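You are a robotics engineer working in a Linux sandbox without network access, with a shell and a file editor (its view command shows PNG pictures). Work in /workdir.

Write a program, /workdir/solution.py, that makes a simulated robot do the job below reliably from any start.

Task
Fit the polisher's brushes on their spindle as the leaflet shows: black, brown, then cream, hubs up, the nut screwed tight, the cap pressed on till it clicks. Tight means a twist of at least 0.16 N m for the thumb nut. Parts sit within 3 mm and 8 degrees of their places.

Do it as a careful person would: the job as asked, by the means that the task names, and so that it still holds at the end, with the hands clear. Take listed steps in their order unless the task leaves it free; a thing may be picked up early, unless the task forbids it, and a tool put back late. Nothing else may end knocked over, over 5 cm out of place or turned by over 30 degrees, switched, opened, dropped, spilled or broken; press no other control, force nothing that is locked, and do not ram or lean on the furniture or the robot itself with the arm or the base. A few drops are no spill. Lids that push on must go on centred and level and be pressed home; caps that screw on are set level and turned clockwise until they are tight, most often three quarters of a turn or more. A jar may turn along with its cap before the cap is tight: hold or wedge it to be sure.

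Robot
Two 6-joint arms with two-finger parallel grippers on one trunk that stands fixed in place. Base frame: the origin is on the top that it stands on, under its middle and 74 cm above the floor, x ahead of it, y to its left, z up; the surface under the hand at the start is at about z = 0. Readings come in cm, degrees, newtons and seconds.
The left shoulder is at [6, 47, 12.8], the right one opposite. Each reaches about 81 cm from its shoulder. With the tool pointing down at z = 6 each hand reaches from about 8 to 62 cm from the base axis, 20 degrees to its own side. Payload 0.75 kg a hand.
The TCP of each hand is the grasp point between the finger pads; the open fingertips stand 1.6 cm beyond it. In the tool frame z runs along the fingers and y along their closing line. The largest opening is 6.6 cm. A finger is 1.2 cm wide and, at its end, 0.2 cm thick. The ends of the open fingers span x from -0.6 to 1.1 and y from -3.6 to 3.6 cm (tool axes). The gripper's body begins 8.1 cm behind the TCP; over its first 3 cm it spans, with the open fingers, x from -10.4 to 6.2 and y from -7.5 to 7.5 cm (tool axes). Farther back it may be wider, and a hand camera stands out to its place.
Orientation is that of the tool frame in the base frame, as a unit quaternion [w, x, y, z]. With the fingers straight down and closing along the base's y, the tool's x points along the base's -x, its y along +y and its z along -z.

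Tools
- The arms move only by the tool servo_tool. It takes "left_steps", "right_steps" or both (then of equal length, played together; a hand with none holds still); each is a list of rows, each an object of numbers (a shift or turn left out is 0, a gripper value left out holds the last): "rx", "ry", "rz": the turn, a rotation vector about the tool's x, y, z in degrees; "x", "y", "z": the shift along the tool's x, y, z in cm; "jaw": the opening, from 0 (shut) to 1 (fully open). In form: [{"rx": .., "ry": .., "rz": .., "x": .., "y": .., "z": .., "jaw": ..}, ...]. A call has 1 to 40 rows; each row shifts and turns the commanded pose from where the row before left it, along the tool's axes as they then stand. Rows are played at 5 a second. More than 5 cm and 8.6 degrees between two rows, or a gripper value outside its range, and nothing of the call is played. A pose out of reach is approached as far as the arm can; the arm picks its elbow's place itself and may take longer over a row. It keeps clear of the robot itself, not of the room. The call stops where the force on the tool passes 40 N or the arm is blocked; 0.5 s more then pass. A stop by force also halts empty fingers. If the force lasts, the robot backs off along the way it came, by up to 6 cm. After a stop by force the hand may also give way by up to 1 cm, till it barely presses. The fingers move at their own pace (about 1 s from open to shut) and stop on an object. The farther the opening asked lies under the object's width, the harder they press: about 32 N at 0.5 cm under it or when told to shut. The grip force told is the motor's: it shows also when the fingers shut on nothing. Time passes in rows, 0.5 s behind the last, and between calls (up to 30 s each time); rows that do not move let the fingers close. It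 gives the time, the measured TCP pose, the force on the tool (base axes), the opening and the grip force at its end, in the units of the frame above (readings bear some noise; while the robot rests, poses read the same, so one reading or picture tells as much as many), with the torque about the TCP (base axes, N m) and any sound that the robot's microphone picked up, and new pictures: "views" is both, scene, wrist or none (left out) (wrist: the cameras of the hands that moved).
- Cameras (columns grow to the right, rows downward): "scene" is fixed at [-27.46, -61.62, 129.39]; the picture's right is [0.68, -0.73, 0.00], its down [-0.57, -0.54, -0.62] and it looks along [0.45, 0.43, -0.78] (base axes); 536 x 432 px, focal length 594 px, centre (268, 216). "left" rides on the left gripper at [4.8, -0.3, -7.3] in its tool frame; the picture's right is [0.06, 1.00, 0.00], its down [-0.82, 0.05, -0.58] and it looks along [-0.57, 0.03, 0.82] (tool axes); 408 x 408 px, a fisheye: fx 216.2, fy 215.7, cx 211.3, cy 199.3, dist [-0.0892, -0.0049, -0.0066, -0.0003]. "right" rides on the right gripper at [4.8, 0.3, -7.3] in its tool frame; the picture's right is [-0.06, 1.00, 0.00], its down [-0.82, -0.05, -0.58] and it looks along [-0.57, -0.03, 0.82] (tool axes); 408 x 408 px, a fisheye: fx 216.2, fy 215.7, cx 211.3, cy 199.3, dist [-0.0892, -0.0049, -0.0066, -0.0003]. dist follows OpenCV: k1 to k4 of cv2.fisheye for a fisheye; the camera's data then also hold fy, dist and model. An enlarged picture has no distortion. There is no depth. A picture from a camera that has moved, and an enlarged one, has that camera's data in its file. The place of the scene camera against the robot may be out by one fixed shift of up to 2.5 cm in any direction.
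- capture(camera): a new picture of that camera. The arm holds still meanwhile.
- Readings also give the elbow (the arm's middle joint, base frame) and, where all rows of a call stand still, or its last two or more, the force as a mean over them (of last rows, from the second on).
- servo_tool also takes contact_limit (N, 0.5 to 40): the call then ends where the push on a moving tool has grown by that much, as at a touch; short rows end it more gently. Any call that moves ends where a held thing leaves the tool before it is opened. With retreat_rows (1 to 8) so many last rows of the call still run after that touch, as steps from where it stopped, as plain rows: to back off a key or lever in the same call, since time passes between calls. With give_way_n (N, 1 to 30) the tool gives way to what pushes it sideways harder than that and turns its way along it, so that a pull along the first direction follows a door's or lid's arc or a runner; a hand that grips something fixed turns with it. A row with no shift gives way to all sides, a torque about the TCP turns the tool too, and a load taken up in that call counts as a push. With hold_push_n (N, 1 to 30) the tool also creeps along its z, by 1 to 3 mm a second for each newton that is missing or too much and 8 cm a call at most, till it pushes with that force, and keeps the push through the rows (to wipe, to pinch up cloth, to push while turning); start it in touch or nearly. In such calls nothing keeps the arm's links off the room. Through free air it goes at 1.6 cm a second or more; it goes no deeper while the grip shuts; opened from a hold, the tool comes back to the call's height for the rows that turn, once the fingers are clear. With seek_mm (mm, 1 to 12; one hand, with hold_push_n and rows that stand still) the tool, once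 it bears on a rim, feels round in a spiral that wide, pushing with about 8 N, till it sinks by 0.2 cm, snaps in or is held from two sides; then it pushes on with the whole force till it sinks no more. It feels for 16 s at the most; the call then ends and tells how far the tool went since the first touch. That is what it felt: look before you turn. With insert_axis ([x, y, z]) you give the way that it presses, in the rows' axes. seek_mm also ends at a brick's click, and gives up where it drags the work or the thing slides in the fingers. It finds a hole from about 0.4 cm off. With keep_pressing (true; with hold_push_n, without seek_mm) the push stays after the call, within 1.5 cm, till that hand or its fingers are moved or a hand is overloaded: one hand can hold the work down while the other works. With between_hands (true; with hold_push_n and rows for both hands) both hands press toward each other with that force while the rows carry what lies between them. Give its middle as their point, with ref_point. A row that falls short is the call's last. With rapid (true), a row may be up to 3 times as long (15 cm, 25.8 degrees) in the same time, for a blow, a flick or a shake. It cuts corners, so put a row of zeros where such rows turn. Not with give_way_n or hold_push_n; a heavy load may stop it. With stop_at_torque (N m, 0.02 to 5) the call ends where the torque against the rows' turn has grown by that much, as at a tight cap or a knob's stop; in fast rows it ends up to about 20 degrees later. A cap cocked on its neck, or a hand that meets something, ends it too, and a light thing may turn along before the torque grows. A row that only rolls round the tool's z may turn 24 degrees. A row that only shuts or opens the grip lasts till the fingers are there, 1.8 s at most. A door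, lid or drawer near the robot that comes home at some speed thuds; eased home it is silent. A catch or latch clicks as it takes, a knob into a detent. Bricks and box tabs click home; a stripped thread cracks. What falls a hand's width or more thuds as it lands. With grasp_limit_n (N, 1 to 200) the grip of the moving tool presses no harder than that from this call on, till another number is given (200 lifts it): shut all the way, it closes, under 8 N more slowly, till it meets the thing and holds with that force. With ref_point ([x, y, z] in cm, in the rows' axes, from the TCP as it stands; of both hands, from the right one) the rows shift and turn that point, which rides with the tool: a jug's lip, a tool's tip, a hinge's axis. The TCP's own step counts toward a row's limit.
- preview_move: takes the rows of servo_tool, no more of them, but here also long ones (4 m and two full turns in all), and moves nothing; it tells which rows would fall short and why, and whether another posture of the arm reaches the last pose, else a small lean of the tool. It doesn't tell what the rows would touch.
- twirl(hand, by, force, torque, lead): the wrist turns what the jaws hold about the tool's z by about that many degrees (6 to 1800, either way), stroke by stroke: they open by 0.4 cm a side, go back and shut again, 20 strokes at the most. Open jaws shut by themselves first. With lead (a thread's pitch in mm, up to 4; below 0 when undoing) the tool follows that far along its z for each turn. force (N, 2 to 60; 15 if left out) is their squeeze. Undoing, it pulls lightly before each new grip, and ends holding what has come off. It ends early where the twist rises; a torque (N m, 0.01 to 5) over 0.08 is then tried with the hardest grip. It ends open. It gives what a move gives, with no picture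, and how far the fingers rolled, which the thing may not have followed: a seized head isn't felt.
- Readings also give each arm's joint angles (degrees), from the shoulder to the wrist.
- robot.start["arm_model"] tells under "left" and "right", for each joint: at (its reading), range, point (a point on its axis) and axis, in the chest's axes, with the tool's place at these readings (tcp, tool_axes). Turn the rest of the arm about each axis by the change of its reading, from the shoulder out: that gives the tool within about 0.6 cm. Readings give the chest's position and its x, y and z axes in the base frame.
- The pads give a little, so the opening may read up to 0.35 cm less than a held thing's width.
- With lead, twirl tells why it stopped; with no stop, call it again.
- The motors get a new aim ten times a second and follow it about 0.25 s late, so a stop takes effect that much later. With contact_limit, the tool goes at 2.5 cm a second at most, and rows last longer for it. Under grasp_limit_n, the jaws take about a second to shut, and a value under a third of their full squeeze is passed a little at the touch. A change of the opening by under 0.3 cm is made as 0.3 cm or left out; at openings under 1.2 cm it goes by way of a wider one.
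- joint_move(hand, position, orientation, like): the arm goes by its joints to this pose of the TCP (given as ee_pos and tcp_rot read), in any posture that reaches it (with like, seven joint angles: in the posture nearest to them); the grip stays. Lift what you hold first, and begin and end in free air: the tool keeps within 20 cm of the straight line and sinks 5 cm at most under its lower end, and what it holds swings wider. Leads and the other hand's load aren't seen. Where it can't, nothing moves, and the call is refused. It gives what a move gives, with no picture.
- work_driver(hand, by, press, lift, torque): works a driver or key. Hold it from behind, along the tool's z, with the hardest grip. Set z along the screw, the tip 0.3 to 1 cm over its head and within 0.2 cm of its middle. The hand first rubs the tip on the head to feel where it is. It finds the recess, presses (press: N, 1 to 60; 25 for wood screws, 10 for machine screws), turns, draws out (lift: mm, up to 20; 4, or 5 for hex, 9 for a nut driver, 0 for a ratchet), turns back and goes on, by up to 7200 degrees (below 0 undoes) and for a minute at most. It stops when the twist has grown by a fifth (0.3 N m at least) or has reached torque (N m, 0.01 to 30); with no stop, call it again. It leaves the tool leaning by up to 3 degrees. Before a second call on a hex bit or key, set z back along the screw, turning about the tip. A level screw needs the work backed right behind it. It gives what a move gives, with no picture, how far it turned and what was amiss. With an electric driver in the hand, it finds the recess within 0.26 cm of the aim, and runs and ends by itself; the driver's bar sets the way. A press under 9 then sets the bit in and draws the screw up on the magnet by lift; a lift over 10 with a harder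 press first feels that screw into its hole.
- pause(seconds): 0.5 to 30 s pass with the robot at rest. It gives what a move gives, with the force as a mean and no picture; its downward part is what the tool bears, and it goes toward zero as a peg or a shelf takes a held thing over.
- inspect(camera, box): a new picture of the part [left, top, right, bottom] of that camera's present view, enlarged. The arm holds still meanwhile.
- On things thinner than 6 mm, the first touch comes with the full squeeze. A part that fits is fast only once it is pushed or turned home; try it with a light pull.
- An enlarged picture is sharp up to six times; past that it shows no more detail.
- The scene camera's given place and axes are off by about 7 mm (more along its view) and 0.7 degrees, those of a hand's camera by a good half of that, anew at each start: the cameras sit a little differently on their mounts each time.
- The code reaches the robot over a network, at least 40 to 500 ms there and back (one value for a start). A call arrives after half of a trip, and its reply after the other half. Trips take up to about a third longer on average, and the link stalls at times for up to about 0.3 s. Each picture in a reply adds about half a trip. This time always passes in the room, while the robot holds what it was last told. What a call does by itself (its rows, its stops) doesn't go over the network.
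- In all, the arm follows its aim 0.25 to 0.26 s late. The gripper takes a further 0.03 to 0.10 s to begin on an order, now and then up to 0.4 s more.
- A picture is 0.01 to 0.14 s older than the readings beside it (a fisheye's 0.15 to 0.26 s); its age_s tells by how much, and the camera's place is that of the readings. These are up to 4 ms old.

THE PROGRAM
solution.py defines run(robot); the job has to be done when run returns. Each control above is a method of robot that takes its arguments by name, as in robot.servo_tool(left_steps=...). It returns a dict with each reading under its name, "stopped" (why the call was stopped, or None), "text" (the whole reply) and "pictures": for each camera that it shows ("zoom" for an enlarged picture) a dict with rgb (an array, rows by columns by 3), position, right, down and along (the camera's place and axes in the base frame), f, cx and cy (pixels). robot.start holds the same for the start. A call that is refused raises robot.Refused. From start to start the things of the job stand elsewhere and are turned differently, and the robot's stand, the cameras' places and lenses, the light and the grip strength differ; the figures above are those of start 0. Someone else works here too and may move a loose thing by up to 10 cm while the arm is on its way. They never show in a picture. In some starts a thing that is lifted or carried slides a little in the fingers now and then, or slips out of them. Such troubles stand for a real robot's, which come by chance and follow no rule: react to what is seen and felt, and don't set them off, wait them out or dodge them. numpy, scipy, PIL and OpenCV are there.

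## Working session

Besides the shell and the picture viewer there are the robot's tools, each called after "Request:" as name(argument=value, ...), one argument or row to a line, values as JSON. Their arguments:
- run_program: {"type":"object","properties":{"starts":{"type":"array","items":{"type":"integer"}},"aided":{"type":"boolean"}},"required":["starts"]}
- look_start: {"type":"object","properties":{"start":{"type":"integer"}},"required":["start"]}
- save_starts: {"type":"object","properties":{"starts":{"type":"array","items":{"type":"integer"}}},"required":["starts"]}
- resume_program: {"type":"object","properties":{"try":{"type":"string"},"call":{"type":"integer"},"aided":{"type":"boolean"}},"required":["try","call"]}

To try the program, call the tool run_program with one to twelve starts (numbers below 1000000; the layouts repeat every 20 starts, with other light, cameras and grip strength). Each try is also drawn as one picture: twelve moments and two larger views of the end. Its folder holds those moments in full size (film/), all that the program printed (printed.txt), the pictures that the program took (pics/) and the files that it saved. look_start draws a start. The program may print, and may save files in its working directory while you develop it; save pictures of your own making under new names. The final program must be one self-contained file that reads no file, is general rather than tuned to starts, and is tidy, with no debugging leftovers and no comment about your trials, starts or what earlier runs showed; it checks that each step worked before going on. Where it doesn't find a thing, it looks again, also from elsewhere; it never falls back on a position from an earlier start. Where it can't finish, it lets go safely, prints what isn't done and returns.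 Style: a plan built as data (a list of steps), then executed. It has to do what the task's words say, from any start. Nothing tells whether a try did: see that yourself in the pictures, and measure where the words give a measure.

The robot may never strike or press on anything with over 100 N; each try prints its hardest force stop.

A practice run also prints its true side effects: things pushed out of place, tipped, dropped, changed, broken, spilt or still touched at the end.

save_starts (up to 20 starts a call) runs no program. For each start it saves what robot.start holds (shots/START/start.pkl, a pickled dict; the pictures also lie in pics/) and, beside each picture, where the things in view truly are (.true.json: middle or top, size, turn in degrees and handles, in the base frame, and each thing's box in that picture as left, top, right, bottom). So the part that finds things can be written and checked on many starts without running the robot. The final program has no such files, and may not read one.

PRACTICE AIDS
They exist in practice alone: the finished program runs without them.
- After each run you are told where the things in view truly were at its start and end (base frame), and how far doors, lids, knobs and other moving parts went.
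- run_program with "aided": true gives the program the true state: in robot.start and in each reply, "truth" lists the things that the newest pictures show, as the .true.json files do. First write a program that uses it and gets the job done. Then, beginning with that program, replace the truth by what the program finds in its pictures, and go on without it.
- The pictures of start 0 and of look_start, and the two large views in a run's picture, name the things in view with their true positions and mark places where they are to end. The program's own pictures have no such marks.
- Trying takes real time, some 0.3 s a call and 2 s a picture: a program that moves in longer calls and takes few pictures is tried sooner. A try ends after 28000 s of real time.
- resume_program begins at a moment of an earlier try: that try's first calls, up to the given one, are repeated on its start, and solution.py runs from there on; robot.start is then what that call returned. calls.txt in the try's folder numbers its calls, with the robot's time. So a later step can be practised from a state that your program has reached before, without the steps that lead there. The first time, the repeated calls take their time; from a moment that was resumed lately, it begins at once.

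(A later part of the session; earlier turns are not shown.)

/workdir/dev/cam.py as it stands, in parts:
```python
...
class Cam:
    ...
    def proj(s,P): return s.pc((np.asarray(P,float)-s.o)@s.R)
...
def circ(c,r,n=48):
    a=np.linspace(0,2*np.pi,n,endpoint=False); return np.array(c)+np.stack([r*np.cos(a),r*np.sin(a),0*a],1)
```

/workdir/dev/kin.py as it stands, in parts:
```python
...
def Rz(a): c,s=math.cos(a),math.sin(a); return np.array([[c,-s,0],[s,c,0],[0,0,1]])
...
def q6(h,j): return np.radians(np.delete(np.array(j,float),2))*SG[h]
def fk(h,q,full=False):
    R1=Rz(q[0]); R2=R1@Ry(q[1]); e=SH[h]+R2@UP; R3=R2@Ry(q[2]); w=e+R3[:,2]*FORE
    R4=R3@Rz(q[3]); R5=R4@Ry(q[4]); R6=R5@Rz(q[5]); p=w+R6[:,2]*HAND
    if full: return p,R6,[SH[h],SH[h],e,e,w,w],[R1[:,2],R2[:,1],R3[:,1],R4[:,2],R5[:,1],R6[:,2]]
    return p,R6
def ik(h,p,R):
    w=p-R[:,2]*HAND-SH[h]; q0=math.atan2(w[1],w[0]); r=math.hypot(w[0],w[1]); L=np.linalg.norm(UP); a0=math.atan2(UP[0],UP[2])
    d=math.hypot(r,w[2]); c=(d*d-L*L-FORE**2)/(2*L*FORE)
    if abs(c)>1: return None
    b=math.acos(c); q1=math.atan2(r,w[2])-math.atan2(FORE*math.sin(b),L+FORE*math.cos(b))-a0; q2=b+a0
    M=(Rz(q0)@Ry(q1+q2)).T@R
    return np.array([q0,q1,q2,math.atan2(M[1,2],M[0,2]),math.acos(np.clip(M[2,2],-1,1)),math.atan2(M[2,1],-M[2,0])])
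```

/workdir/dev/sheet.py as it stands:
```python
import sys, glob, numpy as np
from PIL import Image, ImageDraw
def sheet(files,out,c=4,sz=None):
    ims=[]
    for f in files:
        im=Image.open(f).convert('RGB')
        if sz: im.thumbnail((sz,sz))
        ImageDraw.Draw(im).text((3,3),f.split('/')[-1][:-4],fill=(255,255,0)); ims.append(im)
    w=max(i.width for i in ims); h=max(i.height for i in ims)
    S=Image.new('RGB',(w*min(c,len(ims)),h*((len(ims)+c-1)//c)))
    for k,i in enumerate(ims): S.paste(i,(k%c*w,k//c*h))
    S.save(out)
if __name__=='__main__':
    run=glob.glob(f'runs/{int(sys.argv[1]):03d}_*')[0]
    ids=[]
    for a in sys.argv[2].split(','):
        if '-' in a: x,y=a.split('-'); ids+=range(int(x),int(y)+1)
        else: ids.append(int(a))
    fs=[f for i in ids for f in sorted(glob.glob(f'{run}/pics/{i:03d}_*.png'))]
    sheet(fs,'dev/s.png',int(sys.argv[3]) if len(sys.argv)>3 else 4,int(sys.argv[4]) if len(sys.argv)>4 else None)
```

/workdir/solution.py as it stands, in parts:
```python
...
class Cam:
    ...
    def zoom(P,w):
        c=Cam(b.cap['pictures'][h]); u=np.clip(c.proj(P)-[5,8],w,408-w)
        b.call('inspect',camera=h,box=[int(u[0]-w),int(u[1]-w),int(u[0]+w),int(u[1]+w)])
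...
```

Request:
run_program(
  starts=[0],
  aided=true,
)

```text
start 0: the program ran to its end; ended at 113 s after 88 calls; force stops 0; side effects: none; picture: runs/005_start0/film.png
truly, at the start (base frame, cm): brush flange middle [15.5, 7.2, 0.5], turned 165.0 degrees; wheel brush middle [54.2, 12.6, 1.8], turned -71.0 degrees; spacer ring middle [43.5, 22.8, 0.6], turned 107.0 degrees; wheel brush middle [41.7, -16.9, 1.8], turned -144.0 degrees; spacer ring middle [54.2, -2.3, 0.6], turned 39.0 degrees; wheel brush middle [39.8, 37.0, 1.8], turned -168.0 degrees; brush flange middle [44.8, -29.4, 0.5], turned 19.0 degrees; ball bearing middle [16.0, -2.0, 0.5], turned 19.0 degrees; thumb nut middle [25.8, 21.1, 0.7], turned -137.0 degrees; end cap middle [29.6, 1.4, 0.8], turned 84.0 degrees
truly, at the end (base frame, cm): brush flange middle [15.5, 7.2, 0.5], turned 165.0 degrees; wheel brush middle [54.2, 12.6, 1.8], turned -71.0 degrees; spacer ring middle [43.5, 22.8, 0.6], turned 107.0 degrees; wheel brush middle [41.7, -16.9, 1.8], turned -144.0 degrees; spacer ring middle [54.2, -2.3, 0.6], turned 39.0 degrees; wheel brush middle [39.8, 37.0, 1.8], turned -168.0 degrees; brush flange middle [44.8, -29.4, 0.5], turned 19.0 degrees; ball bearing middle [16.0, -2.0, 0.5], turned 19.0 degrees; thumb nut middle [25.8, 21.1, 0.7], turned -137.0 degrees; end cap middle [29.6, 1.4, 0.8], turned 84.0 degrees
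.53] [ 0.02 -0.38  0.15] F [0.1, -0.9, 2.1] None q [27.4, -9.7, 0.0, 124.0, 12.2, 45.4, -4.8] t 73.5
move left [18.3  16.76 11.1 ] err [-0.12  0.24 -0.16] [ 0.23 -0.26  0.58] F [-1.3, 4.0, -1.0] None q [68.3, -3.9, 0.0, 118.0, -0.8, 62.8, -5.1] t 76.2
move left [19.78 17.14 16.02] err [ 0.03 -0.14 -0.08] [ 0.65 -0.39 -0.07] F [1.8, -4.1, 0.8] None q [62.1, -17.8, 0.0, 125.2, 6.9, 49.6, -33.6] t 78.2
move left [38.1  25.15 12.34] err [-0.72  0.23 -0.24] [ 0.18  0.34 -0.24] F [-2.3, 2.5, 0.7] None q [29.7, -3.8, 0.0, 118.4, 13.0, 46.1, -36.2] t 80.5
move left [23.63 24.14 12.73] err [ 0.13 -0.23 -0.11] [-0.08 -0.15  0.32] F [2.6, -2.4, -0.4] None q [52.1, -17.4, 0.0, 129.1, 0.6, 55.0, -29.0] t 82.4
move left [20.17 20.   20.42] err [-0.14  0.26 -0.27] [ 0.47 -0.59 -0.02] F [-1.2, 2.2, -0.9] None q [59.7, -13.6, 0.0, 110.0, 4.0, 79.0, -20.5] t 84.1
move left [40.98 29.97 11.78] err [-0.52  0.08 -0.08] [0.1  0.39 0.42] F [-4.0, 1.2, -0.1] None q [27.3, 9.4, 0.0, 99.5, -2.2, 73.2, -71.3] t 86.8
move left [37.02 19.92 12.29] err [-0.29  0.16  0.  ] [0.43 0.31 0.04] F [-3.3, 2.6, -0.6] None q [41.6, 9.6, 0.0, 98.1, -0.8, 68.3, -3.9] t 89.8
move left [31.81 20.18 21.06] err [-0.14  0.12 -0.8 ] [1.06 0.87 0.22] F [0.7, -0.7, -2.9] None q [40.8, -1.6, 0.0, 97.6, 10.1, 78.5, -40.0] t 92.0
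move left [23.49 31.11 21.21] err [-0.15 -0.15  0.2 ] [-0.13 -0.4  -0.67] F [1.2, -2.0, 0.3] None q [38.3, -36.2, 0.0, 126.9, 5.6, 70.4, -23.4] t 93.9
move left [37.65 29.93 10.91] err [-0.34  0.25  0.02] [-0.19  0.2  -0.23] F [-2.7, 1.9, -0.5] None q [29.6, 0.2, 0.0, 113.4, -2.7, 60.7, 35.7] t 97.4
move left [30.68 29.06 11.22] err [ 0.15  0.12 -0.03] [0.27 0.14 0.45] F [4.3, -2.1, -0.1] None q [38.6, -16.0, 0.0, 132.0, -6.2, 46.4, 0.2] t 100.2
move left [27.67 27.12 13.15] err [-0.12  0.25 -0.12] [ 0.04 -0.07  0.25] F [-2.7, 2.5, -1.9] None q [40.2, -13.8, 0.0, 124.3, 3.6, 62.7, -29.8] t 102.1
move left [21.38 17.77 10.  ] err [0.25 0.04 0.36] [-0.28 -0.22  0.18] F [0.3, 0.2, 2.4] None q [65.7, -11.4, 0.0, 130.0, -9.5, 41.9, 44.8] t 104.6
move left [39.11 27.71 23.75] err [-0.39  0.07  0.08] [-0.25  0.21  0.  ] F [-4.3, 2.6, -2.4] None q [32.0, -0.8, 0.0, 89.4, -3.0, 84.5, -1.3] t 107.4
move left [20.21 19.43 16.  ] err [ 0.16 -0.01 -0.01] [ 0.73 -0.13  0.12] F [1.8, -3.7, 0.8] None q [60.0, -14.5, 0.0, 119.6, 4.3, 63.8, -0.2] t 109.9
move left [39.34 21.66 21.56] err [-0.48  0.37 -0.11] [0.2  0.55 0.11] F [-3.8, 2.2, -1.0] None q [35.9, -1.8, 0.0, 96.9, 2.9, 66.3, -37.2] t 112.3
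```

```bash
cd /workdir; python3 -c "
import sys,glob; sys.path.insert(0,'dev')
from sheet import sheet
sheet(sorted(glob.glob('runs/005_start0/pics/*zoom.png')),'dev/s.png')"
```

```text
(no output)
```

View /workdir/dev/s.png

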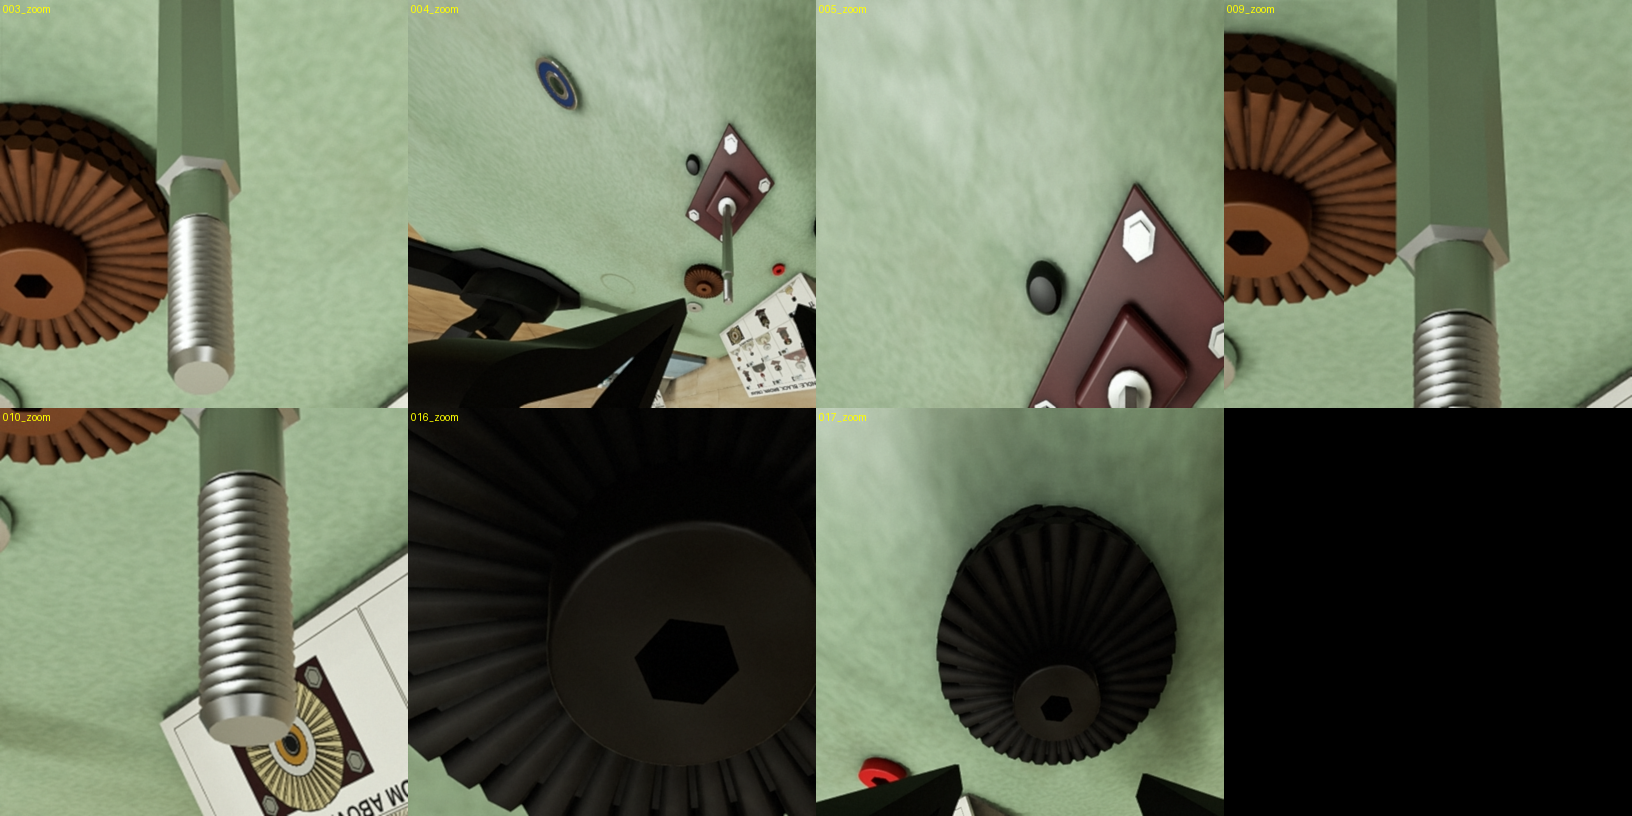

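```bash
cd /workdir; cat > dev/calib0.py <<'EOF'
import sys; sys.path.insert(0,'dev')
from kin import *; from lib0 import *; from cam import *
from scipy.optimize import least_squares
from scipy.ndimage import map_coordinates
import copy
np.set_printoptions(precision=2,suppress=True,linewidth=200)
def moved(c,x):
    d=copy.copy(c); d.o=c.o+x[:3]; d.R=Rot.from_rotvec(x[3:6]).as_matrix()@c.R; return d
def model(truth,S,dims):
    P=[];T=[];I=[]
    for i,t in enumerate(truth):
        n=t['name']; c=np.array([*t['centre'][:2],0.])
        if n=='leaflet' or 'leaf' in n: continue
        r,z={'brush flange':(2.47,.9),'spacer ring':(1.5,1.15),'thumb nut':(1.68,1.4),'ball bearing':(1.2,.9),'end cap':(.93,1.5),'wheel brush':(1.78,3.55)}[n]
        a=np.linspace(0,2*np.pi,20,endpoint=False)
        P.append(c+np.stack([r*np.cos(a),r*np.sin(a),0*a+z],1)); T.append(np.stack([-np.sin(a),np.cos(a),0*a],1)); I+= [i]*20
    co=np.array([[-4.5,-6.5,.35],[4.5,-6.5,.35],[4.5,6.5,.35],[-4.5,6.5,.35]])@Rz(S[2]).T+[S[0],S[1],0]
    for k in range(4):
        s=np.linspace(.1,.9,10)[:,None]; d=co[(k+1)%4]-co[k]; P.append(co[k]+s*d); T.append(np.tile(d/np.linalg.norm(d),(10,1))); I+=[10]*10
    return np.vstack(P),np.vstack(T),np.array(I)
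def freemask(rgb):
    m=np.ones((408,408),np.uint8); yy,xx=np.mgrid[:408,:408]
    m[np.hypot(xx-211,yy-199)>198]=0
    cv2.fillPoly(m,[np.array([[148,153],[148,180],[105,408],[0,408],[0,200],[50,195]]),np.array([[283,160],[283,185],[325,408],[408,408],[408,215],[360,200]])],0)
    return m
def fit(c,P,T):
    img=cv2.GaussianBlur(np.sqrt(c.rgb.astype(np.float32)+4),(0,0),.6); fm=freemask(c.rgb)
    def pn(cc):
        uv=cc.proj(P); t=cc.proj(P+.01*T)-uv; t/=np.linalg.norm(t,axis=1,keepdims=True)+1e-9
        ui=np.clip(uv.round().astype(int),0,407); ok=(fm[ui[:,1],ui[:,0]]>0)&(((P-cc.o)@cc.R)[:,2]>3)&(np.linalg.norm(P-cc.o,axis=1)<60)
        return uv,np.stack([-t[:,1],t[:,0]],1),ok
    gx=cv2.Sobel(img,cv2.CV_32F,1,0)/8; gy=cv2.Sobel(img,cv2.CV_32F,0,1)/8
    best=(-1,None)
    for a in np.arange(-5,5.1,.5):
      for b in np.arange(-5,5.1,.5):
        x=np.zeros(6); x[3:]=c.R@np.radians([a,b,0]); x[:3]=np.cross(x[3:],c.R@[0,0,0])
        uv,n,ok=pn(moved(c,x)); ui=uv[ok].round().astype(int)
        g=np.linalg.norm(gx[ui[:,1],ui[:,0]]*n[ok,:1]+gy[ui[:,1],ui[:,0]]*n[ok,1:],axis=1)
        s=np.minimum(g,1.5).sum()
        if s>best[0]: best=(s,x)
    x=best[1]
    for rad in (7,6,5,4,3,2,2,2):
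        uv,n,ok=pn(moved(c,x)); s=np.arange(-rad,rad+.01,.25)
        q=uv[:,None]+n[:,None]*s[None,:,None]
        pr=np.stack([map_coordinates(img[...,k],[q[...,1],q[...,0]],order=1,mode='nearest') for k in range(3)],-1)
        g=np.linalg.norm(pr[:,4:]-pr[:,:-4],axis=2); j=g.argmax(1); off=s[2:-2][j]; ok&=(g.max(1)>.5)&(j>0)&(j<g.shape[1]-1)
        tg=uv+n*off[:,None]
        f=lambda x:np.r_[((moved(c,x).proj(P[ok])-tg[ok])*n[ok]).sum(1),x[:3]/2,x[3:]/.1]
        r=least_squares(f,x,loss='cauchy',f_scale=max(.5,rad/3)); x=r.x
    good=np.zeros(len(P),bool); good[np.where(ok)[0][np.abs(r.fun[:-6])<1]]=True
    return x,good,tg,n,np.sqrt(np.diag(np.linalg.inv(r.jac.T@r.jac)))*.5
if __name__=='__main__':
    out=[];ims=[]
    for run in sys.argv[1:]:
        start,log=pickle.load(open(run+'/log.pkl','rb'))
        P,T,I=model(start['truth'],[36.1,1.1,0],None)
        last=start; prev=start
        for n,k,r in [('capture',{},start)]+log:
            if 'left_ee_pos' in r: prev,last=last,r
            if n!='capture': continue
            c=Cam(r['pictures']['left']); x,good,tg,nn,sd=fit(c,P,T)
            q=q6('left',last['left_joint angles']); qp=q6('left',prev['left_joint angles'])
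            print(len(out),np.degrees(q).round(),x[:3],np.degrees(x[3:]),good.sum(),sd[:3].max().round(2),np.degrees(sd[3:]).max().round(2))
            out.append(dict(c=c,x=x,q=q,qp=qp,good=good,tg=tg,n=nn,P=P,I=I,sd=sd,last={a:b for a,b in last.items() if a!='pictures'}))
            im=c.rgb.copy()
            for u,g in zip(moved(c,x).proj(P),good): cv2.circle(im,tuple((u*16).astype(int)),8,(255,0,255) if g else (0,0,255),-1,cv2.LINE_AA,4)
            ims.append(im)
    pickle.dump(out,open('dev/cal0.pkl','wb'))
    ims=ims[::4][:12]
    cv2.imwrite('dev/s.png',np.vstack([np.hstack(ims[i:i+4]) for i in (0,4,8)])[...,::-1])
EOF
python3 dev/calib0.py runs/003_start0 runs/005_start0
```

```text
0 [-49.  10.  48.  -0. 123. -49.] [ 0.16 -1.1  -0.79] [ 2.46 -3.45  3.24] 164 0.2 0.25
1 [-57.   4.  78.   1.  70.  -2.] [ 0.42  0.67 -0.41] [-1.46 -2.69  1.28] 92 0.28 0.45
2 [-57.  15.  73.   2.  58.  -2.] [-0.37  2.54 -1.67] [-5.56 -4.61 -0.63] 60 0.19 0.35
3 [-53. -12. 120.   0.  58.  -0.] [ 0.03 -0.88 -0.48] [ 1.59 -3.92 -0.18] 128 0.04 0.09
4 [-53.  -6. 130.   0.  41.  -1.] [-0.05 -0.84 -0.46] [ 1.35 -3.21 -1.38] 102 0.04 0.09
5 [-33.   8.  97.  -0.  61.   1.] [-0.41 -0.68 -0.01] [ 4.01 -1.06  2.58] 44 0.11 0.26
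6 [-33.  14. 104.  -0.  47.   1.] [-0.48  0.14 -1.2 ] [-3.39 -5.54 -1.33] 39 0.14 0.28
7 [-16.  -8. 116.  -1.  58.   0.] [ 0.35 -0.13 -1.92] [ 1.35 -3.89 -0.8 ] 46 0.15 0.56
8 [-16.  -2. 125.  -1.  42.   1.] [ 0.82 -0.23 -0.97] [-0.03 -0.71 -2.26] 24 0.15 0.98Traceback (most recent call last):
  File "/workdir/dev/calib0.py", line 61, in <module>
    c=Cam(r['pictures']['left']); x,good,tg,nn,sd=fit(c,P,T)
                                                  ~~~^^^^^^^
  File "/workdir/dev/calib0.py", line 38, in fit
    g=np.linalg.norm(gx[ui[:,1],ui[:,0]]*n[ok,:1]+gy[ui[:,1],ui[:,0]]*n[ok,1:],axis=1)
                     ~~^^^^^^^^^^^^^^^^^
IndexError: index 422 is out of bounds for axis 1 with size 408
```

View /workdir/dev/s.png

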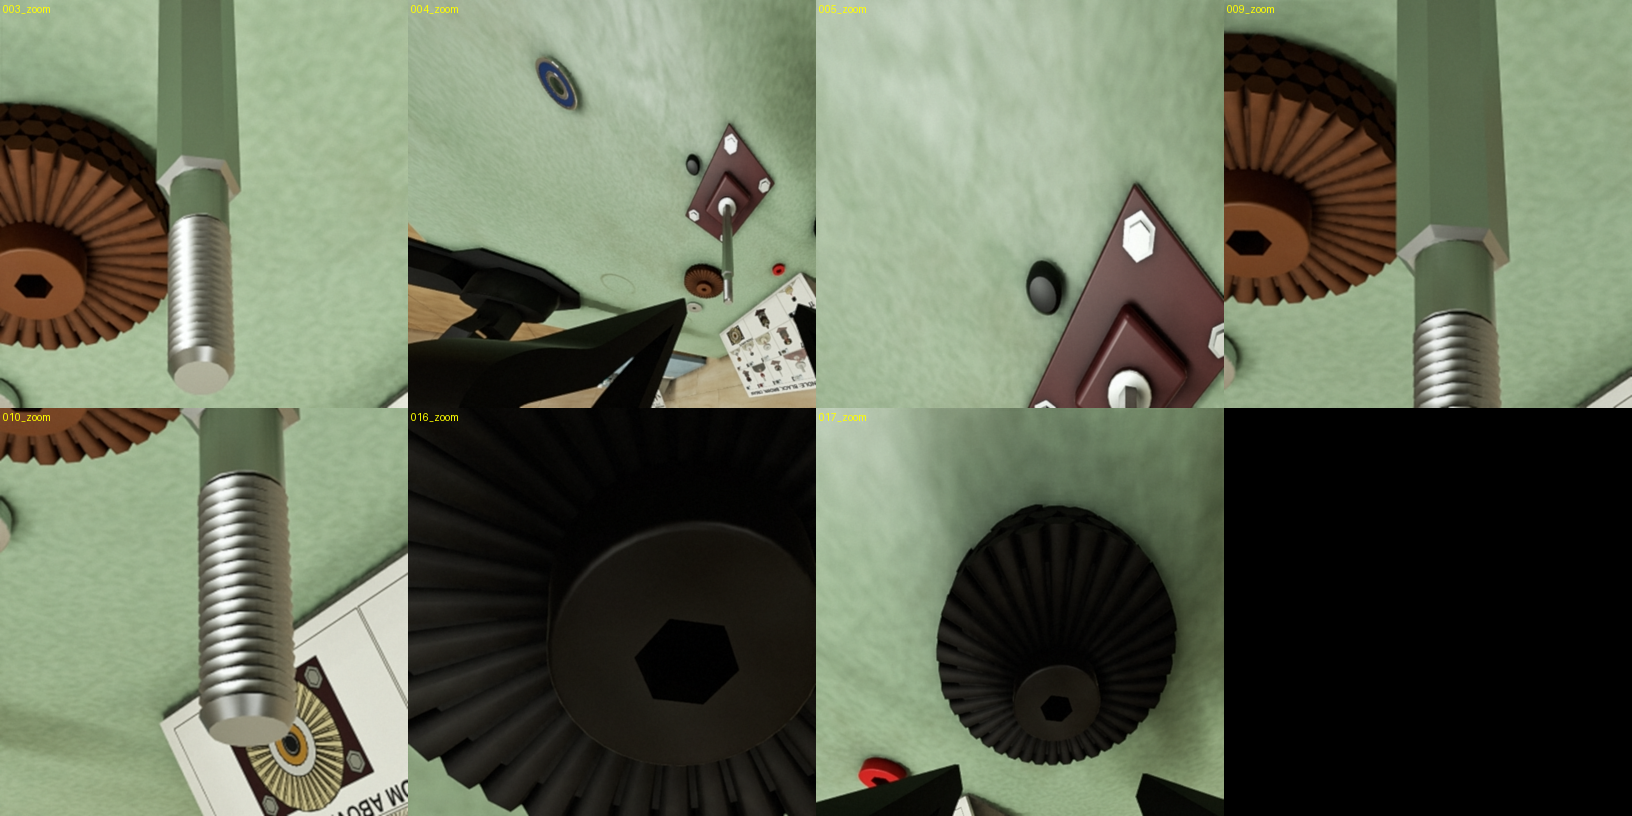

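```bash
cd /workdir; cat > dev/a4.py <<'EOF'
import pickle, numpy as np, json, cv2
rows=[]
for cam in ('scene','left'):
  for i in range(20):
    s=pickle.load(open(f'shots/{i}/start.pkl','rb')); im=s['pictures'][cam]['rgb']
    t=json.load(open(f'shots/{i}/pics/000_{cam}.true.json'))['things']
    allt=json.load(open(f'shots/{i}/pics/000_scene.true.json'))['things']
    row=[]
    for a in allt[:10]:
        x=[y for y in t if y['centre']==a['centre']]
        if not x: row.append(np.zeros((76,76,3),np.uint8)); continue
        b=x[0]['box']; cx,cy=(b[0]+b[2])/2,(b[1]+b[3])/2; w=max(b[2]-b[0],b[3]-b[1])*.8+3
        M=np.array([[38/w,0,38-cx*38/w],[0,38/w,38-cy*38/w]])
        row.append(cv2.warpAffine(im,M,(76,76),flags=cv2.INTER_LINEAR))
    rows.append(np.hstack(row))
cv2.imwrite('dev/s.png',np.hstack([np.vstack(rows[:20]),np.vstack(rows[20:])])[...,::-1])
for i in range(20):
    s=pickle.load(open(f'shots/{i}/start.pkl','rb'))
    print(i,[ (round(s['pictures'][c]['f'],1),s['pictures'][c]['cx'],s['pictures'][c]['cy'],s['pictures'][c]['dist'][:2].tolist()) for c in ('left','right')], s['left_gripper_width'])
EOF
python3 dev/a4.py
```

```text
Traceback (most recent call last):
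  File "/workdir/dev/a4.py", line 12, in <module>
    b=x[0]['box']; cx,cy=(b[0]+b[2])/2,(b[1]+b[3])/2; w=max(b[2]-b[0],b[3]-b[1])*.8+3
      ~~~~^^^^^^^
KeyError: 'box'
```

View /workdir/dev/s.png

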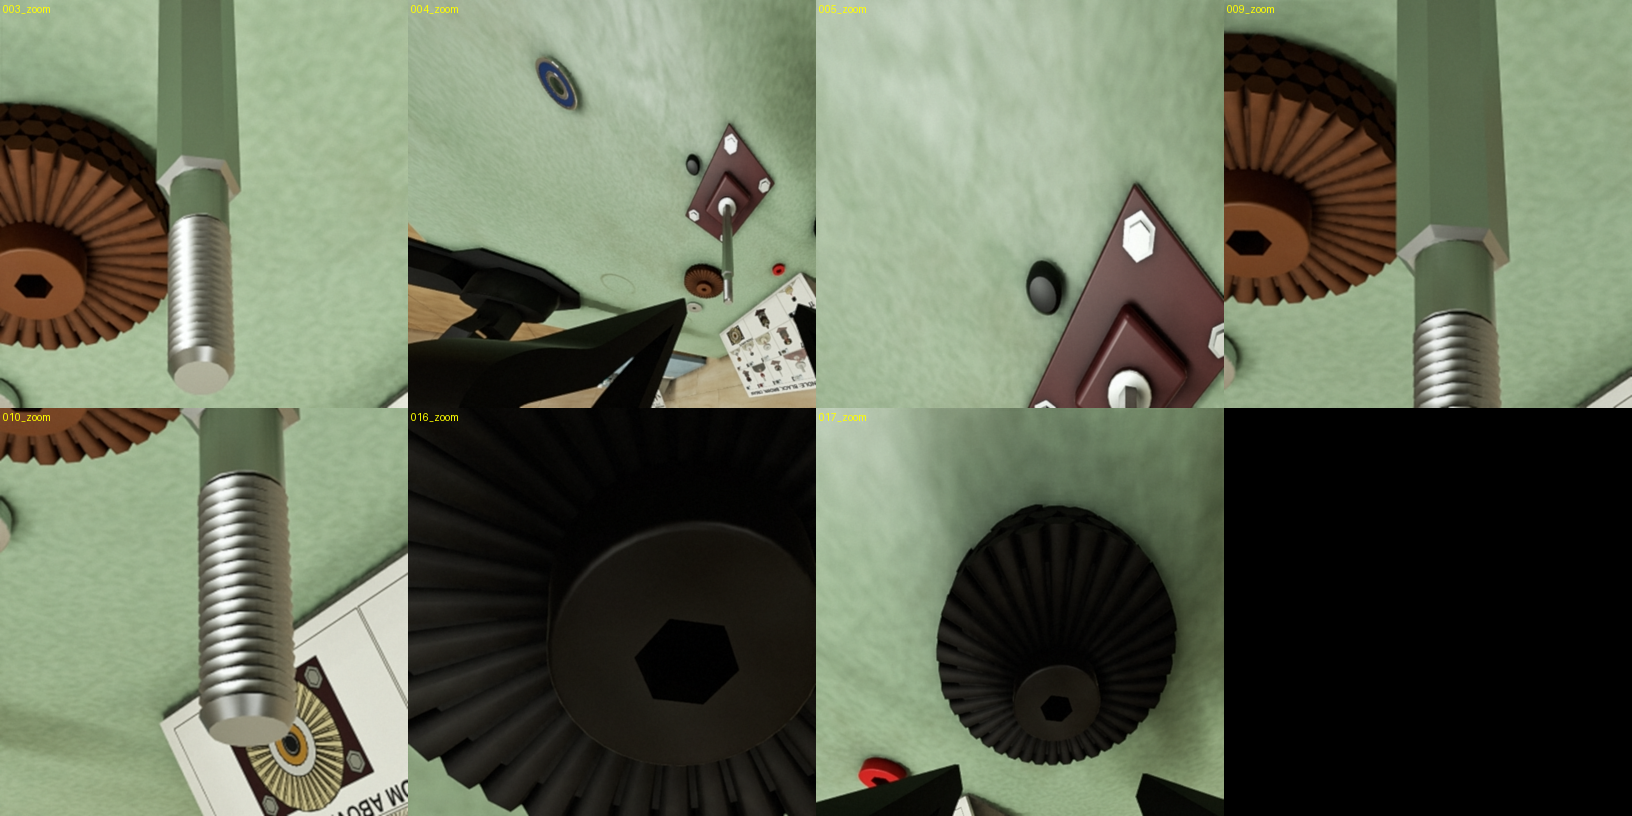

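```bash
cd /workdir; sed -i "s/if y\['centre'\]==a\['centre'\]\]/if y['centre']==a['centre'] and 'box' in y]/" dev/a4.py; rm dev/s.png; python3 dev/a4.py
```

```text
0 [(216.2, 211.3, 199.3, [-0.0892, -0.0049]), (216.2, 211.3, 199.3, [-0.0892, -0.0049])] 6.59
1 [(216.2, 211.3, 199.3, [-0.0892, -0.0049]), (216.2, 211.3, 199.3, [-0.0892, -0.0049])] 6.61
2 [(216.2, 211.3, 199.3, [-0.0892, -0.0049]), (216.2, 211.3, 199.3, [-0.0892, -0.0049])] 6.59
3 [(216.2, 211.3, 199.3, [-0.0892, -0.0049]), (216.2, 211.3, 199.3, [-0.0892, -0.0049])] 6.59
4 [(216.2, 211.3, 199.3, [-0.0892, -0.0049]), (216.2, 211.3, 199.3, [-0.0892, -0.0049])] 6.6
5 [(216.2, 211.3, 199.3, [-0.0892, -0.0049]), (216.2, 211.3, 199.3, [-0.0892, -0.0049])] 6.59
6 [(216.2, 211.3, 199.3, [-0.0892, -0.0049]), (216.2, 211.3, 199.3, [-0.0892, -0.0049])] 6.6
7 [(216.2, 211.3, 199.3, [-0.0892, -0.0049]), (216.2, 211.3, 199.3, [-0.0892, -0.0049])] 6.59
8 [(216.2, 211.3, 199.3, [-0.0892, -0.0049]), (216.2, 211.3, 199.3, [-0.0892, -0.0049])] 6.61
9 [(216.2, 211.3, 199.3, [-0.0892, -0.0049]), (216.2, 211.3, 199.3, [-0.0892, -0.0049])] 6.61
10 [(216.2, 211.3, 199.3, [-0.0892, -0.0049]), (216.2, 211.3, 199.3, [-0.0892, -0.0049])] 6.6
11 [(216.2, 211.3, 199.3, [-0.0892, -0.0049]), (216.2, 211.3, 199.3, [-0.0892, -0.0049])] 6.6
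12 [(216.2, 211.3, 199.3, [-0.0892, -0.0049]), (216.2, 211.3, 199.3, [-0.0892, -0.0049])] 6.61
13 [(216.2, 211.3, 199.3, [-0.0892, -0.0049]), (216.2, 211.3, 199.3, [-0.0892, -0.0049])] 6.6
14 [(216.2, 211.3, 199.3, [-0.0892, -0.0049]), (216.2, 211.3, 199.3, [-0.0892, -0.0049])] 6.59
15 [(216.2, 211.3, 199.3, [-0.0892, -0.0049]), (216.2, 211.3, 199.3, [-0.0892, -0.0049])] 6.6
16 [(216.2, 211.3, 199.3, [-0.0892, -0.0049]), (216.2, 211.3, 199.3, [-0.0892, -0.0049])] 6.59
17 [(216.2, 211.3, 199.3, [-0.0892, -0.0049]), (216.2, 211.3, 199.3, [-0.0892, -0.0049])] 6.6
18 [(216.2, 211.3, 199.3, [-0.0892, -0.0049]), (216.2, 211.3, 199.3, [-0.0892, -0.0049])] 6.6
19 [(216.2, 211.3, 199.3, [-0.0892, -0.0049]), (216.2, 211.3, 199.3, [-0.0892, -0.0049])] 6.61
```

View /workdir/dev/s.png

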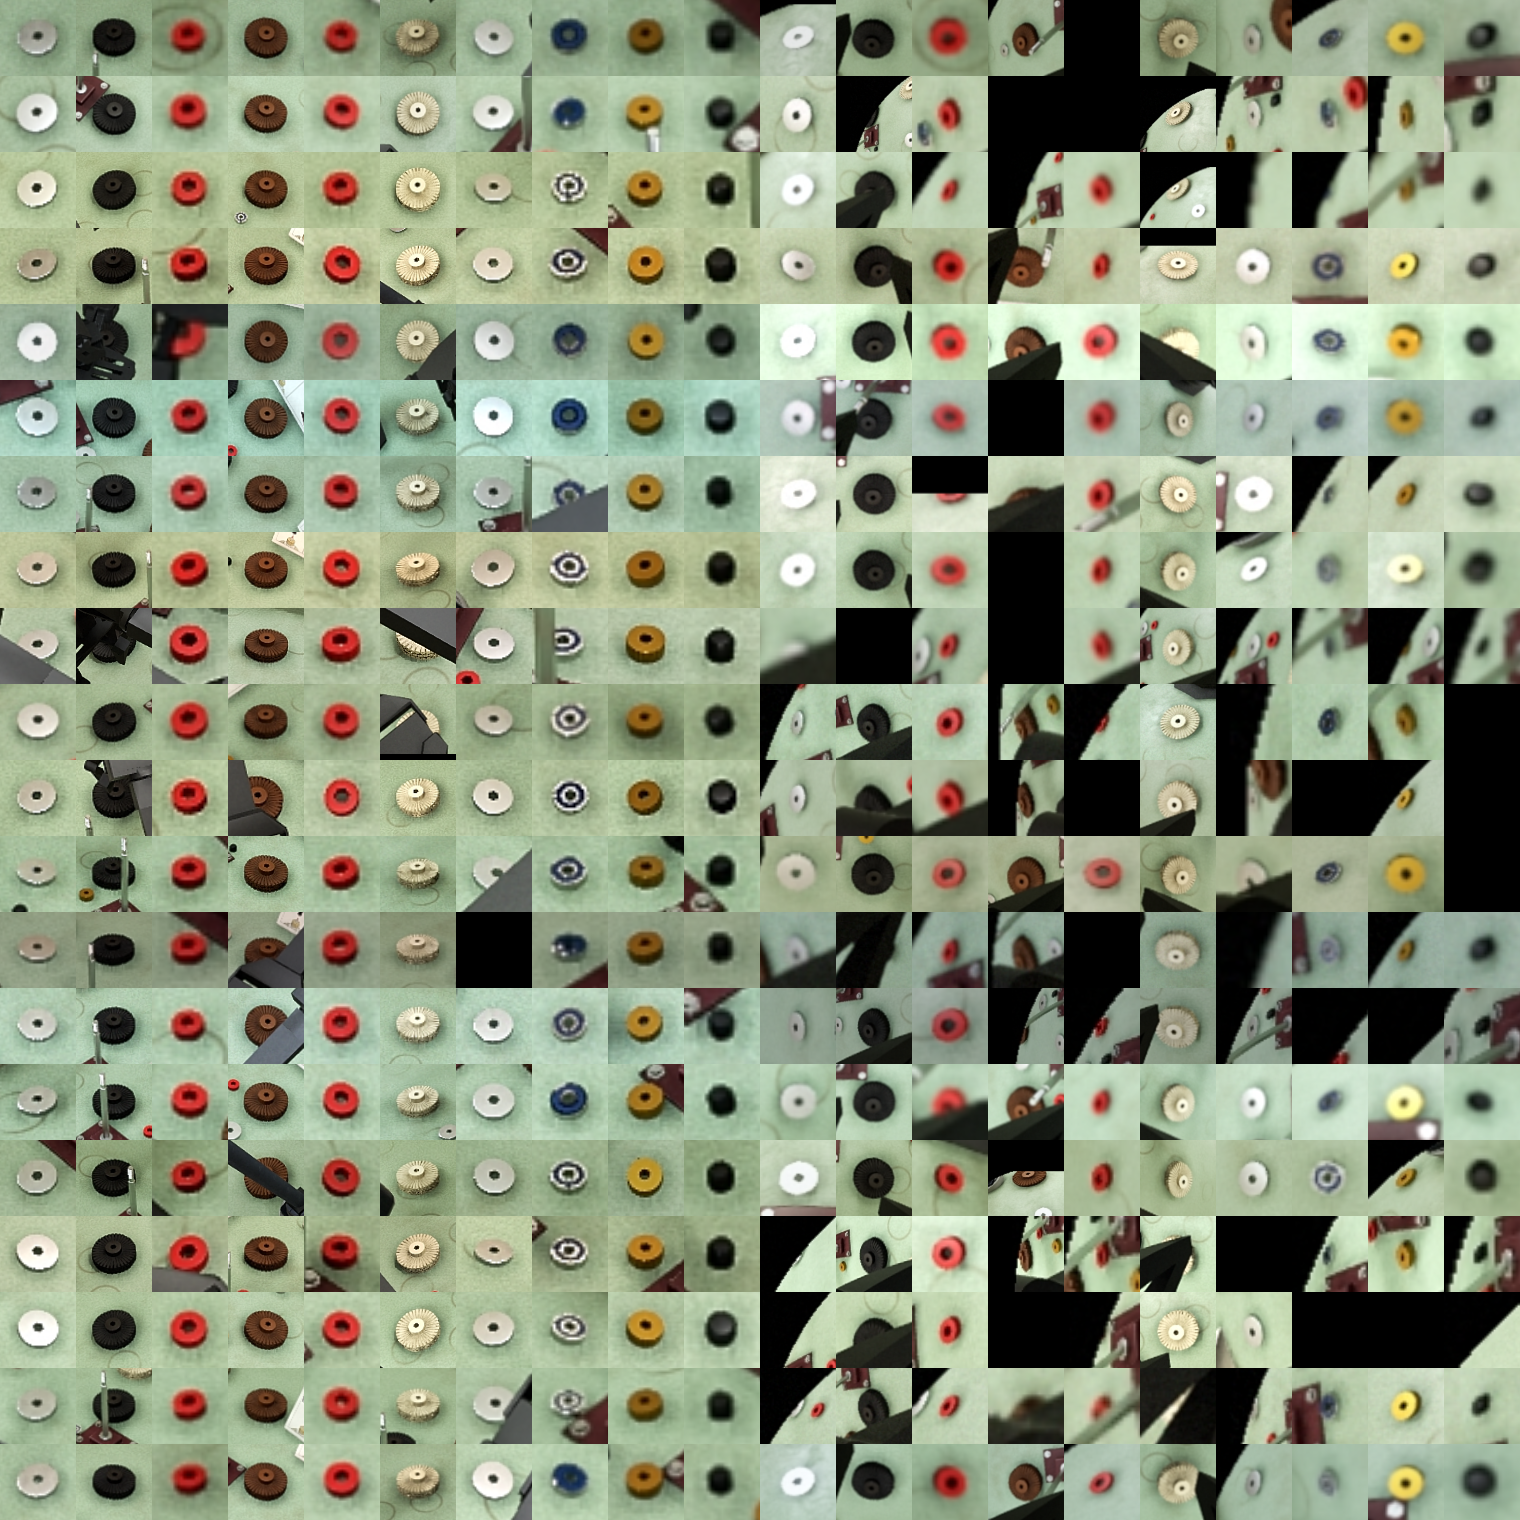

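```bash
cd /workdir; cat > dev/calib1.py <<'EOF'
import sys; sys.path.insert(0,'dev')
from calib0 import *
from scipy.spatial import ConvexHull
def fg(rgb):
    im=rgb.astype(np.float32)+6
    g=np.log(im[...,1])-.5*np.log(im[...,0])-.5*np.log(im[...,2])
    fm=freemask(rgb)>0
    tb=np.median(g[(g>.08)&fm&(im[...,1]>70)]); 
    return ((g<tb*.45)|(im[...,1]<50))&fm,fm
DIM={'brush flange':(2.5,.88,.9),'spacer ring':(1.5,0,1.2),'thumb nut':(1.7,0,1.4),'end cap':(.95,0,1.5),'wheel brush':(5.05,0.1,2.3),'ball bearing':(1.5,.88,.9)}
def hull(c,t):
    if t=='plate':
        P=np.array([[x,y,z] for x,y in ([(-4.5,y) for y in np.linspace(-6.5,6.5,8)]+[(4.5,y) for y in np.linspace(-6.5,6.5,8)]+[(x,s) for x in np.linspace(-4.5,4.5,6) for s in (-6.5,6.5)]) for z in (0,.4)])+[36.1,1.1,0]
    else:
        r,z0,z1=DIM[t['name']]; P=np.vstack([circ([*t['centre'][:2],z],r,24) for z in (z0,z1)])
    uv=c.proj(P).astype(np.float32); h=cv2.convexHull(uv); m=cv2.moments(h)
    if m['m00']<1: return np.array([-99,-99.]),0,uv
    return np.array([m['m10'],m['m01']])/m['m00'],m['m00'],uv
def blobs(rgb):
    m,fm=fg(rgb); m=cv2.morphologyEx(m.astype(np.uint8),cv2.MORPH_OPEN,np.ones((2,2)),anchor=(0,0)) if 0 else m.astype(np.uint8)
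    cs,_=cv2.findContours(m,cv2.RETR_EXTERNAL,cv2.CHAIN_APPROX_NONE); out=[]
    er=cv2.erode(fm.astype(np.uint8),np.ones((3,3)))
    for c in cs:
        if len(c)<12 or (er[c[:,0,1],c[:,0,0]]==0).any(): continue
        h=cv2.convexHull(c); M=cv2.moments(h)
        if M['m00']<15 or cv2.contourArea(c)<.88*M['m00']: continue
        out.append((np.array([M['m10'],M['m01']])/M['m00'],M['m00']+cv2.arcLength(h,True)/2))
    return out
if __name__=='__main__':
    out=[]
    for run in sys.argv[1:]:
        start,log=pickle.load(open(run+'/log.pkl','rb'))
        P,T,I=model(start['truth'],[36.1,1.1,0],None)
        last=start; prev=start
        for n,k,r in [('capture',{},start)]+log:
            if n=='servo_tool': prev,last=last,r
            if n!='capture': continue
            c=Cam(r['pictures']['left']); bl=blobs(c.rgb); obs=[]
            x=np.r_[0,-.8,-.5,c.R@np.radians([-3,1.5,0])]
            for t in start['truth'][:10]:
                u,a,_=hull(moved(c,x),t)
                cand=[(np.linalg.norm(u-b),b,ba) for b,ba in bl if .6<ba/max(a,1)<1.6]
                if cand and min(cand,key=lambda z:z[0])[0]<16: obs.append((t,*min(cand,key=lambda z:z[0])[1:]))
            out.append(dict(c=c,obs=obs,q=q6('left',last['left_joint angles']),qp=q6('left',prev['left_joint angles']),last={a:b for a,b in last.items() if a!='pictures'}))
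    print([len(o['obs']) for o in out], r.get('truth',[0])[0])
    pickle.dump(out,open('dev/cal1.pkl','wb'))
EOF
python3 dev/calib1.py runs/003_start0 runs/005_start0
cat > dev/calib2.py <<'EOF'
import sys; sys.path.insert(0,'dev')
from calib1 import *
D=pickle.load(open('dev/cal1.pkl','rb'))
for d in D:
    p,R=fk('left',d['q']); d['mo']=R.T@(d['c'].o-p); d['mR']=R.T@d['c'].R
mo=np.mean([d['mo'] for d in D],0); mR=Rot.from_matrix([d['mR'] for d in D]).mean().as_matrix(); print(mo,mR.round(4).tolist())
for d in D:
    R=d['c'].R@mR.T; d['qi']=ik('left',d['c'].o-R@mo,R)
def torque(q):
    p,R,O,A=fk('left',q,True); e,w=O[2],O[4]
    ms=[(.8,(O[0]+e)/2+(e-O[0])*.2,2),(.75,(e+w)/2,4),(.9,w+R[:,2]*7+R[:,0]*-1.,6)]
    return np.array([sum(np.cross(c-O[j],[0,0,-9.81*m])@A[j] for m,c,n in ms if j<n) for j in range(6)])/100
for d in D: d['tau']=torque(d['qi'])
def camof(d,x):
    dq=x[:6]+x[12:18]*d['tau']+x[18:24]*np.tanh(d['tau']/.05)+x[24:30]*np.sign(d['q']-d['qp'])+x[30:36]*(d['qi']-np.radians([-45,0,100,0,60,0]))
    p,R=fk('left',d['qi']+np.radians(dq)); c=copy.copy(d['c']); c.o=p+R@(mo+x[6:9]); c.R=R@Rot.from_rotvec(np.radians(x[9:12])).as_matrix()@mR
    return c
def res(x): return np.concatenate([hull(camof(d,x),t)[0]-u for d in D for t,u,a in d['obs']])
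for name,free in [('off',list(range(6))),('off+mount',list(range(12))),('+compl',list(range(18))),('+backl g',list(range(24))),('+dir',list(range(18))+list(range(24,30))),('+gain',list(range(18))+list(range(30,36))),('all',list(range(36)))]:
    def full(y): x=np.zeros(36); x[free]=y; return x
    r=least_squares(lambda y:np.r_[res(full(y)),y*.2],np.zeros(len(free)),loss='soft_l1',f_scale=.7)
    e=res(full(r.x)); print(name,'med',np.median(np.abs(e)).round(2),'p90',np.percentile(np.abs(e),90).round(2)); print(full(r.x).reshape(6,6)[[any(j in free for j in range(6*i,6*i+6)) for i in range(6)]])
EOF
python3 dev/calib2.py
```

```text
[3, 2, 2, 4, 2, 1, 1, 1, 0, 2, 2, 1, 1, 3, 2, 3, 1, 0, 3, 1, 5, 2, 1, 2, 1, 4, 6, 0, 0, 2, 2, 1, 2, 1, 3, 2, 2, 2, 2, 1, 3, 3, 0, 3, 1, 3, 0, 3, 1, 2, 2, 3, 2] {'name': 'brush flange', 'centre': [15.5, 7.2, 0.5], 'size': [5.0, 5.0, 0.9], 'yaw': 165.0, 'tilt': 0, 'foot_top_z': [0.0, 0.9]}
[ 4.83 -0.28 -7.39] [[0.0597, -0.8153, -0.576], [0.9982, 0.0493, 0.0336], [0.001, -0.577, 0.8168]]
off med 2.24 p90 4.71
[[-0.23  0.32 -0.79  2.28  0.04 -1.37]]
off+mount med 2.32 p90 5.85
[[-0.19 -0.38 -0.67  2.14  0.69  0.02]
 [-0.25  0.02  0.93  0.33 -0.41  0.03]]
+compl med 3.51 p90 7.38
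[[-0.03  0.57 -0.42  0.84  0.11 -0.15]
 [-0.46  0.31  0.27 -0.07 -0.58 -0.23]
 [ 0.    0.12 -0.11 -0.    0.06  0.  ]]
+backl g med 3.09 p90 6.71
[[ 0.26  0.1  -0.33  0.85 -0.05  0.29]
 [-0.11 -0.04  0.84 -0.45 -0.27 -0.31]
 [-0.    0.   -0.05  0.33 -0.05  0.  ]
 [-0.    0.1  -0.33 -0.09 -0.05 -0.02]]
+dir med 3.59 p90 7.85
[[-0.2  -0.1  -0.43  0.63 -0.23 -0.12]
 [-0.51  0.32  0.25 -0.67 -0.18 -0.41]
 [ 0.    0.01  0.11  0.35 -0.15 -0.  ]
 [-0.08  0.01  0.22  0.07 -0.08 -0.09]]
+gain med 3.12 p90 6.57
[[-0.36 -0.37  0.01  1.02  0.35 -0.4 ]
 [-0.72  0.61  0.7  -0.09 -0.31 -0.22]
 [ 0.   -0.06  0.02  0.    0.34 -0.  ]
 [ 0.01  0.39  0.22 -0.01 -0.64 -0.01]]
all med 2.13 p90 5.8
[[ 0.23  0.2  -0.27  1.43 -0.12 -0.38]
 [ 0.15 -0.31  0.53 -0.71 -0.25 -0.24]
 [-0.   -0.01 -0.13  0.3   0.09  0.  ]
 [-0.    0.2  -0.27 -0.5   0.34  0.03]
 [ 0.16  0.01 -0.06  0.29  0.19  0.54]
 [ 0.37 -0.18 -0.15 -0.23 -0.59  0.01]]
```

```bash
cd /workdir; python3 - <<'EOF'
import re
s=open('dev/calib1.py').read()
s=s.replace("""    g=np.log(im[...,1])-.5*np.log(im[...,0])-.5*np.log(im[...,2])""","""    g=np.log(im[...,1])-np.log(np.maximum(im[...,0],im[...,2]))""")
s=s.replace("x=np.r_[0,-.8,-.5,c.R@np.radians([-3,1.5,0])]","x=np.r_[c.R@[-.6,0,0],c.R@np.radians([-2,-2,0])]")
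s=s.replace("<16:","<22:").replace("(g>.08)","(g>.05)").replace("tb*.45","tb*.3")
open('dev/calib1.py','w').write(s)
s=open('dev/calib2.py').read()
s=s.replace("def res(x): return np.concatenate([hull(camof(d,x),t)[0]-u for d in D for t,u,a in d['obs']])","""D=[d for d in D if d['obs']]
def lin(x):
    for d in D:
        c=camof(d,x); d['P']=np.array([t['centre'] for t,u,a in d['obs']]); d['U']=np.array([u-hull(c,t)[0] for t,u,a in d['obs']])+c.proj(d['P'])
lin(np.zeros(36))
def res(x): return np.concatenate([(camof(d,x).proj(d['P'])-d['U']).ravel() for d in D])""")
open('dev/calib2.py','w').write(s)
EOF
python3 dev/calib1.py runs/003_start0 runs/005_start0; python3 dev/calib2.py
```

```text
[6, 3, 2, 5, 3, 1, 1, 1, 0, 3, 2, 2, 1, 6, 2, 2, 1, 2, 4, 1, 6, 2, 1, 4, 0, 6, 2, 2, 0, 4, 3, 3, 2, 1, 4, 3, 2, 3, 3, 2, 3, 3, 2, 3, 2, 3, 0, 4, 1, 3, 1, 4, 4] {'name': 'brush flange', 'centre': [15.5, 7.2, 0.5], 'size': [5.0, 5.0, 0.9], 'yaw': 165.0, 'tilt': 0, 'foot_top_z': [0.0, 0.9]}
[ 4.83 -0.28 -7.39] [[0.0597, -0.8153, -0.576], [0.9982, 0.0493, 0.0336], [0.001, -0.577, 0.8168]]
off med 0.96 p90 2.45
[[-1.88  1.31 -0.93  4.34 -0.5  -2.78]]
off+mount med 0.54 p90 1.51
[[-1.34  0.35 -0.07  3.87 -0.78 -1.17]
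 [-0.42 -0.62  0.44 -0.74  0.16 -1.11]]
+compl med 0.53 p90 1.48
[[-1.34  0.13  0.04  3.87 -0.84 -1.17]
 [-0.47 -0.62  0.47 -0.74  0.21 -1.1 ]
 [ 0.    0.02  0.01  0.18  0.   -0.79]]
+backl g med 0.51 p90 1.43
[[-1.37  0.12 -0.12  3.86 -0.36 -1.18]
 [-0.44 -0.59  0.43 -0.71  0.27 -1.12]
 [ 0.    0.01  0.08  0.83  0.1  -0.02]
 [-0.    0.12 -0.12 -0.17 -0.64 -0.22]]
+dir med 0.5 p90 1.43
[[-1.41  0.4  -0.    3.89 -0.81 -1.19]
 [-0.41 -0.6   0.47 -0.76  0.15 -1.13]
 [-0.   -0.02 -0.02  0.26  0.14 -1.14]
 [-0.05 -0.   -0.06 -0.   -0.07  0.04]]
+gain med 0.48 p90 1.5
[[-1.43  0.37  0.19  3.9  -0.55 -1.21]
 [-0.42 -0.64  0.51 -0.81  0.28 -1.15]
 [-0.   -0.04 -0.04 -1.25 -0.83 -1.25]
 [-0.22 -0.18 -0.4  -1.12 -0.56  0.03]]
all med 0.45 p90 1.42
[[-1.49  0.92 -0.36  3.92 -0.28 -1.23]
 [-0.34 -0.57  0.46 -0.73  0.31 -1.17]
 [ 0.   -0.31  0.18 -1.26 -0.1  -0.03]
 [ 0.    0.92 -0.36 -0.13 -0.66 -0.41]
 [-0.04  0.02 -0.05  0.   -0.07  0.02]
 [-0.18  1.42 -0.26 -1.42 -0.24  0.02]]
```

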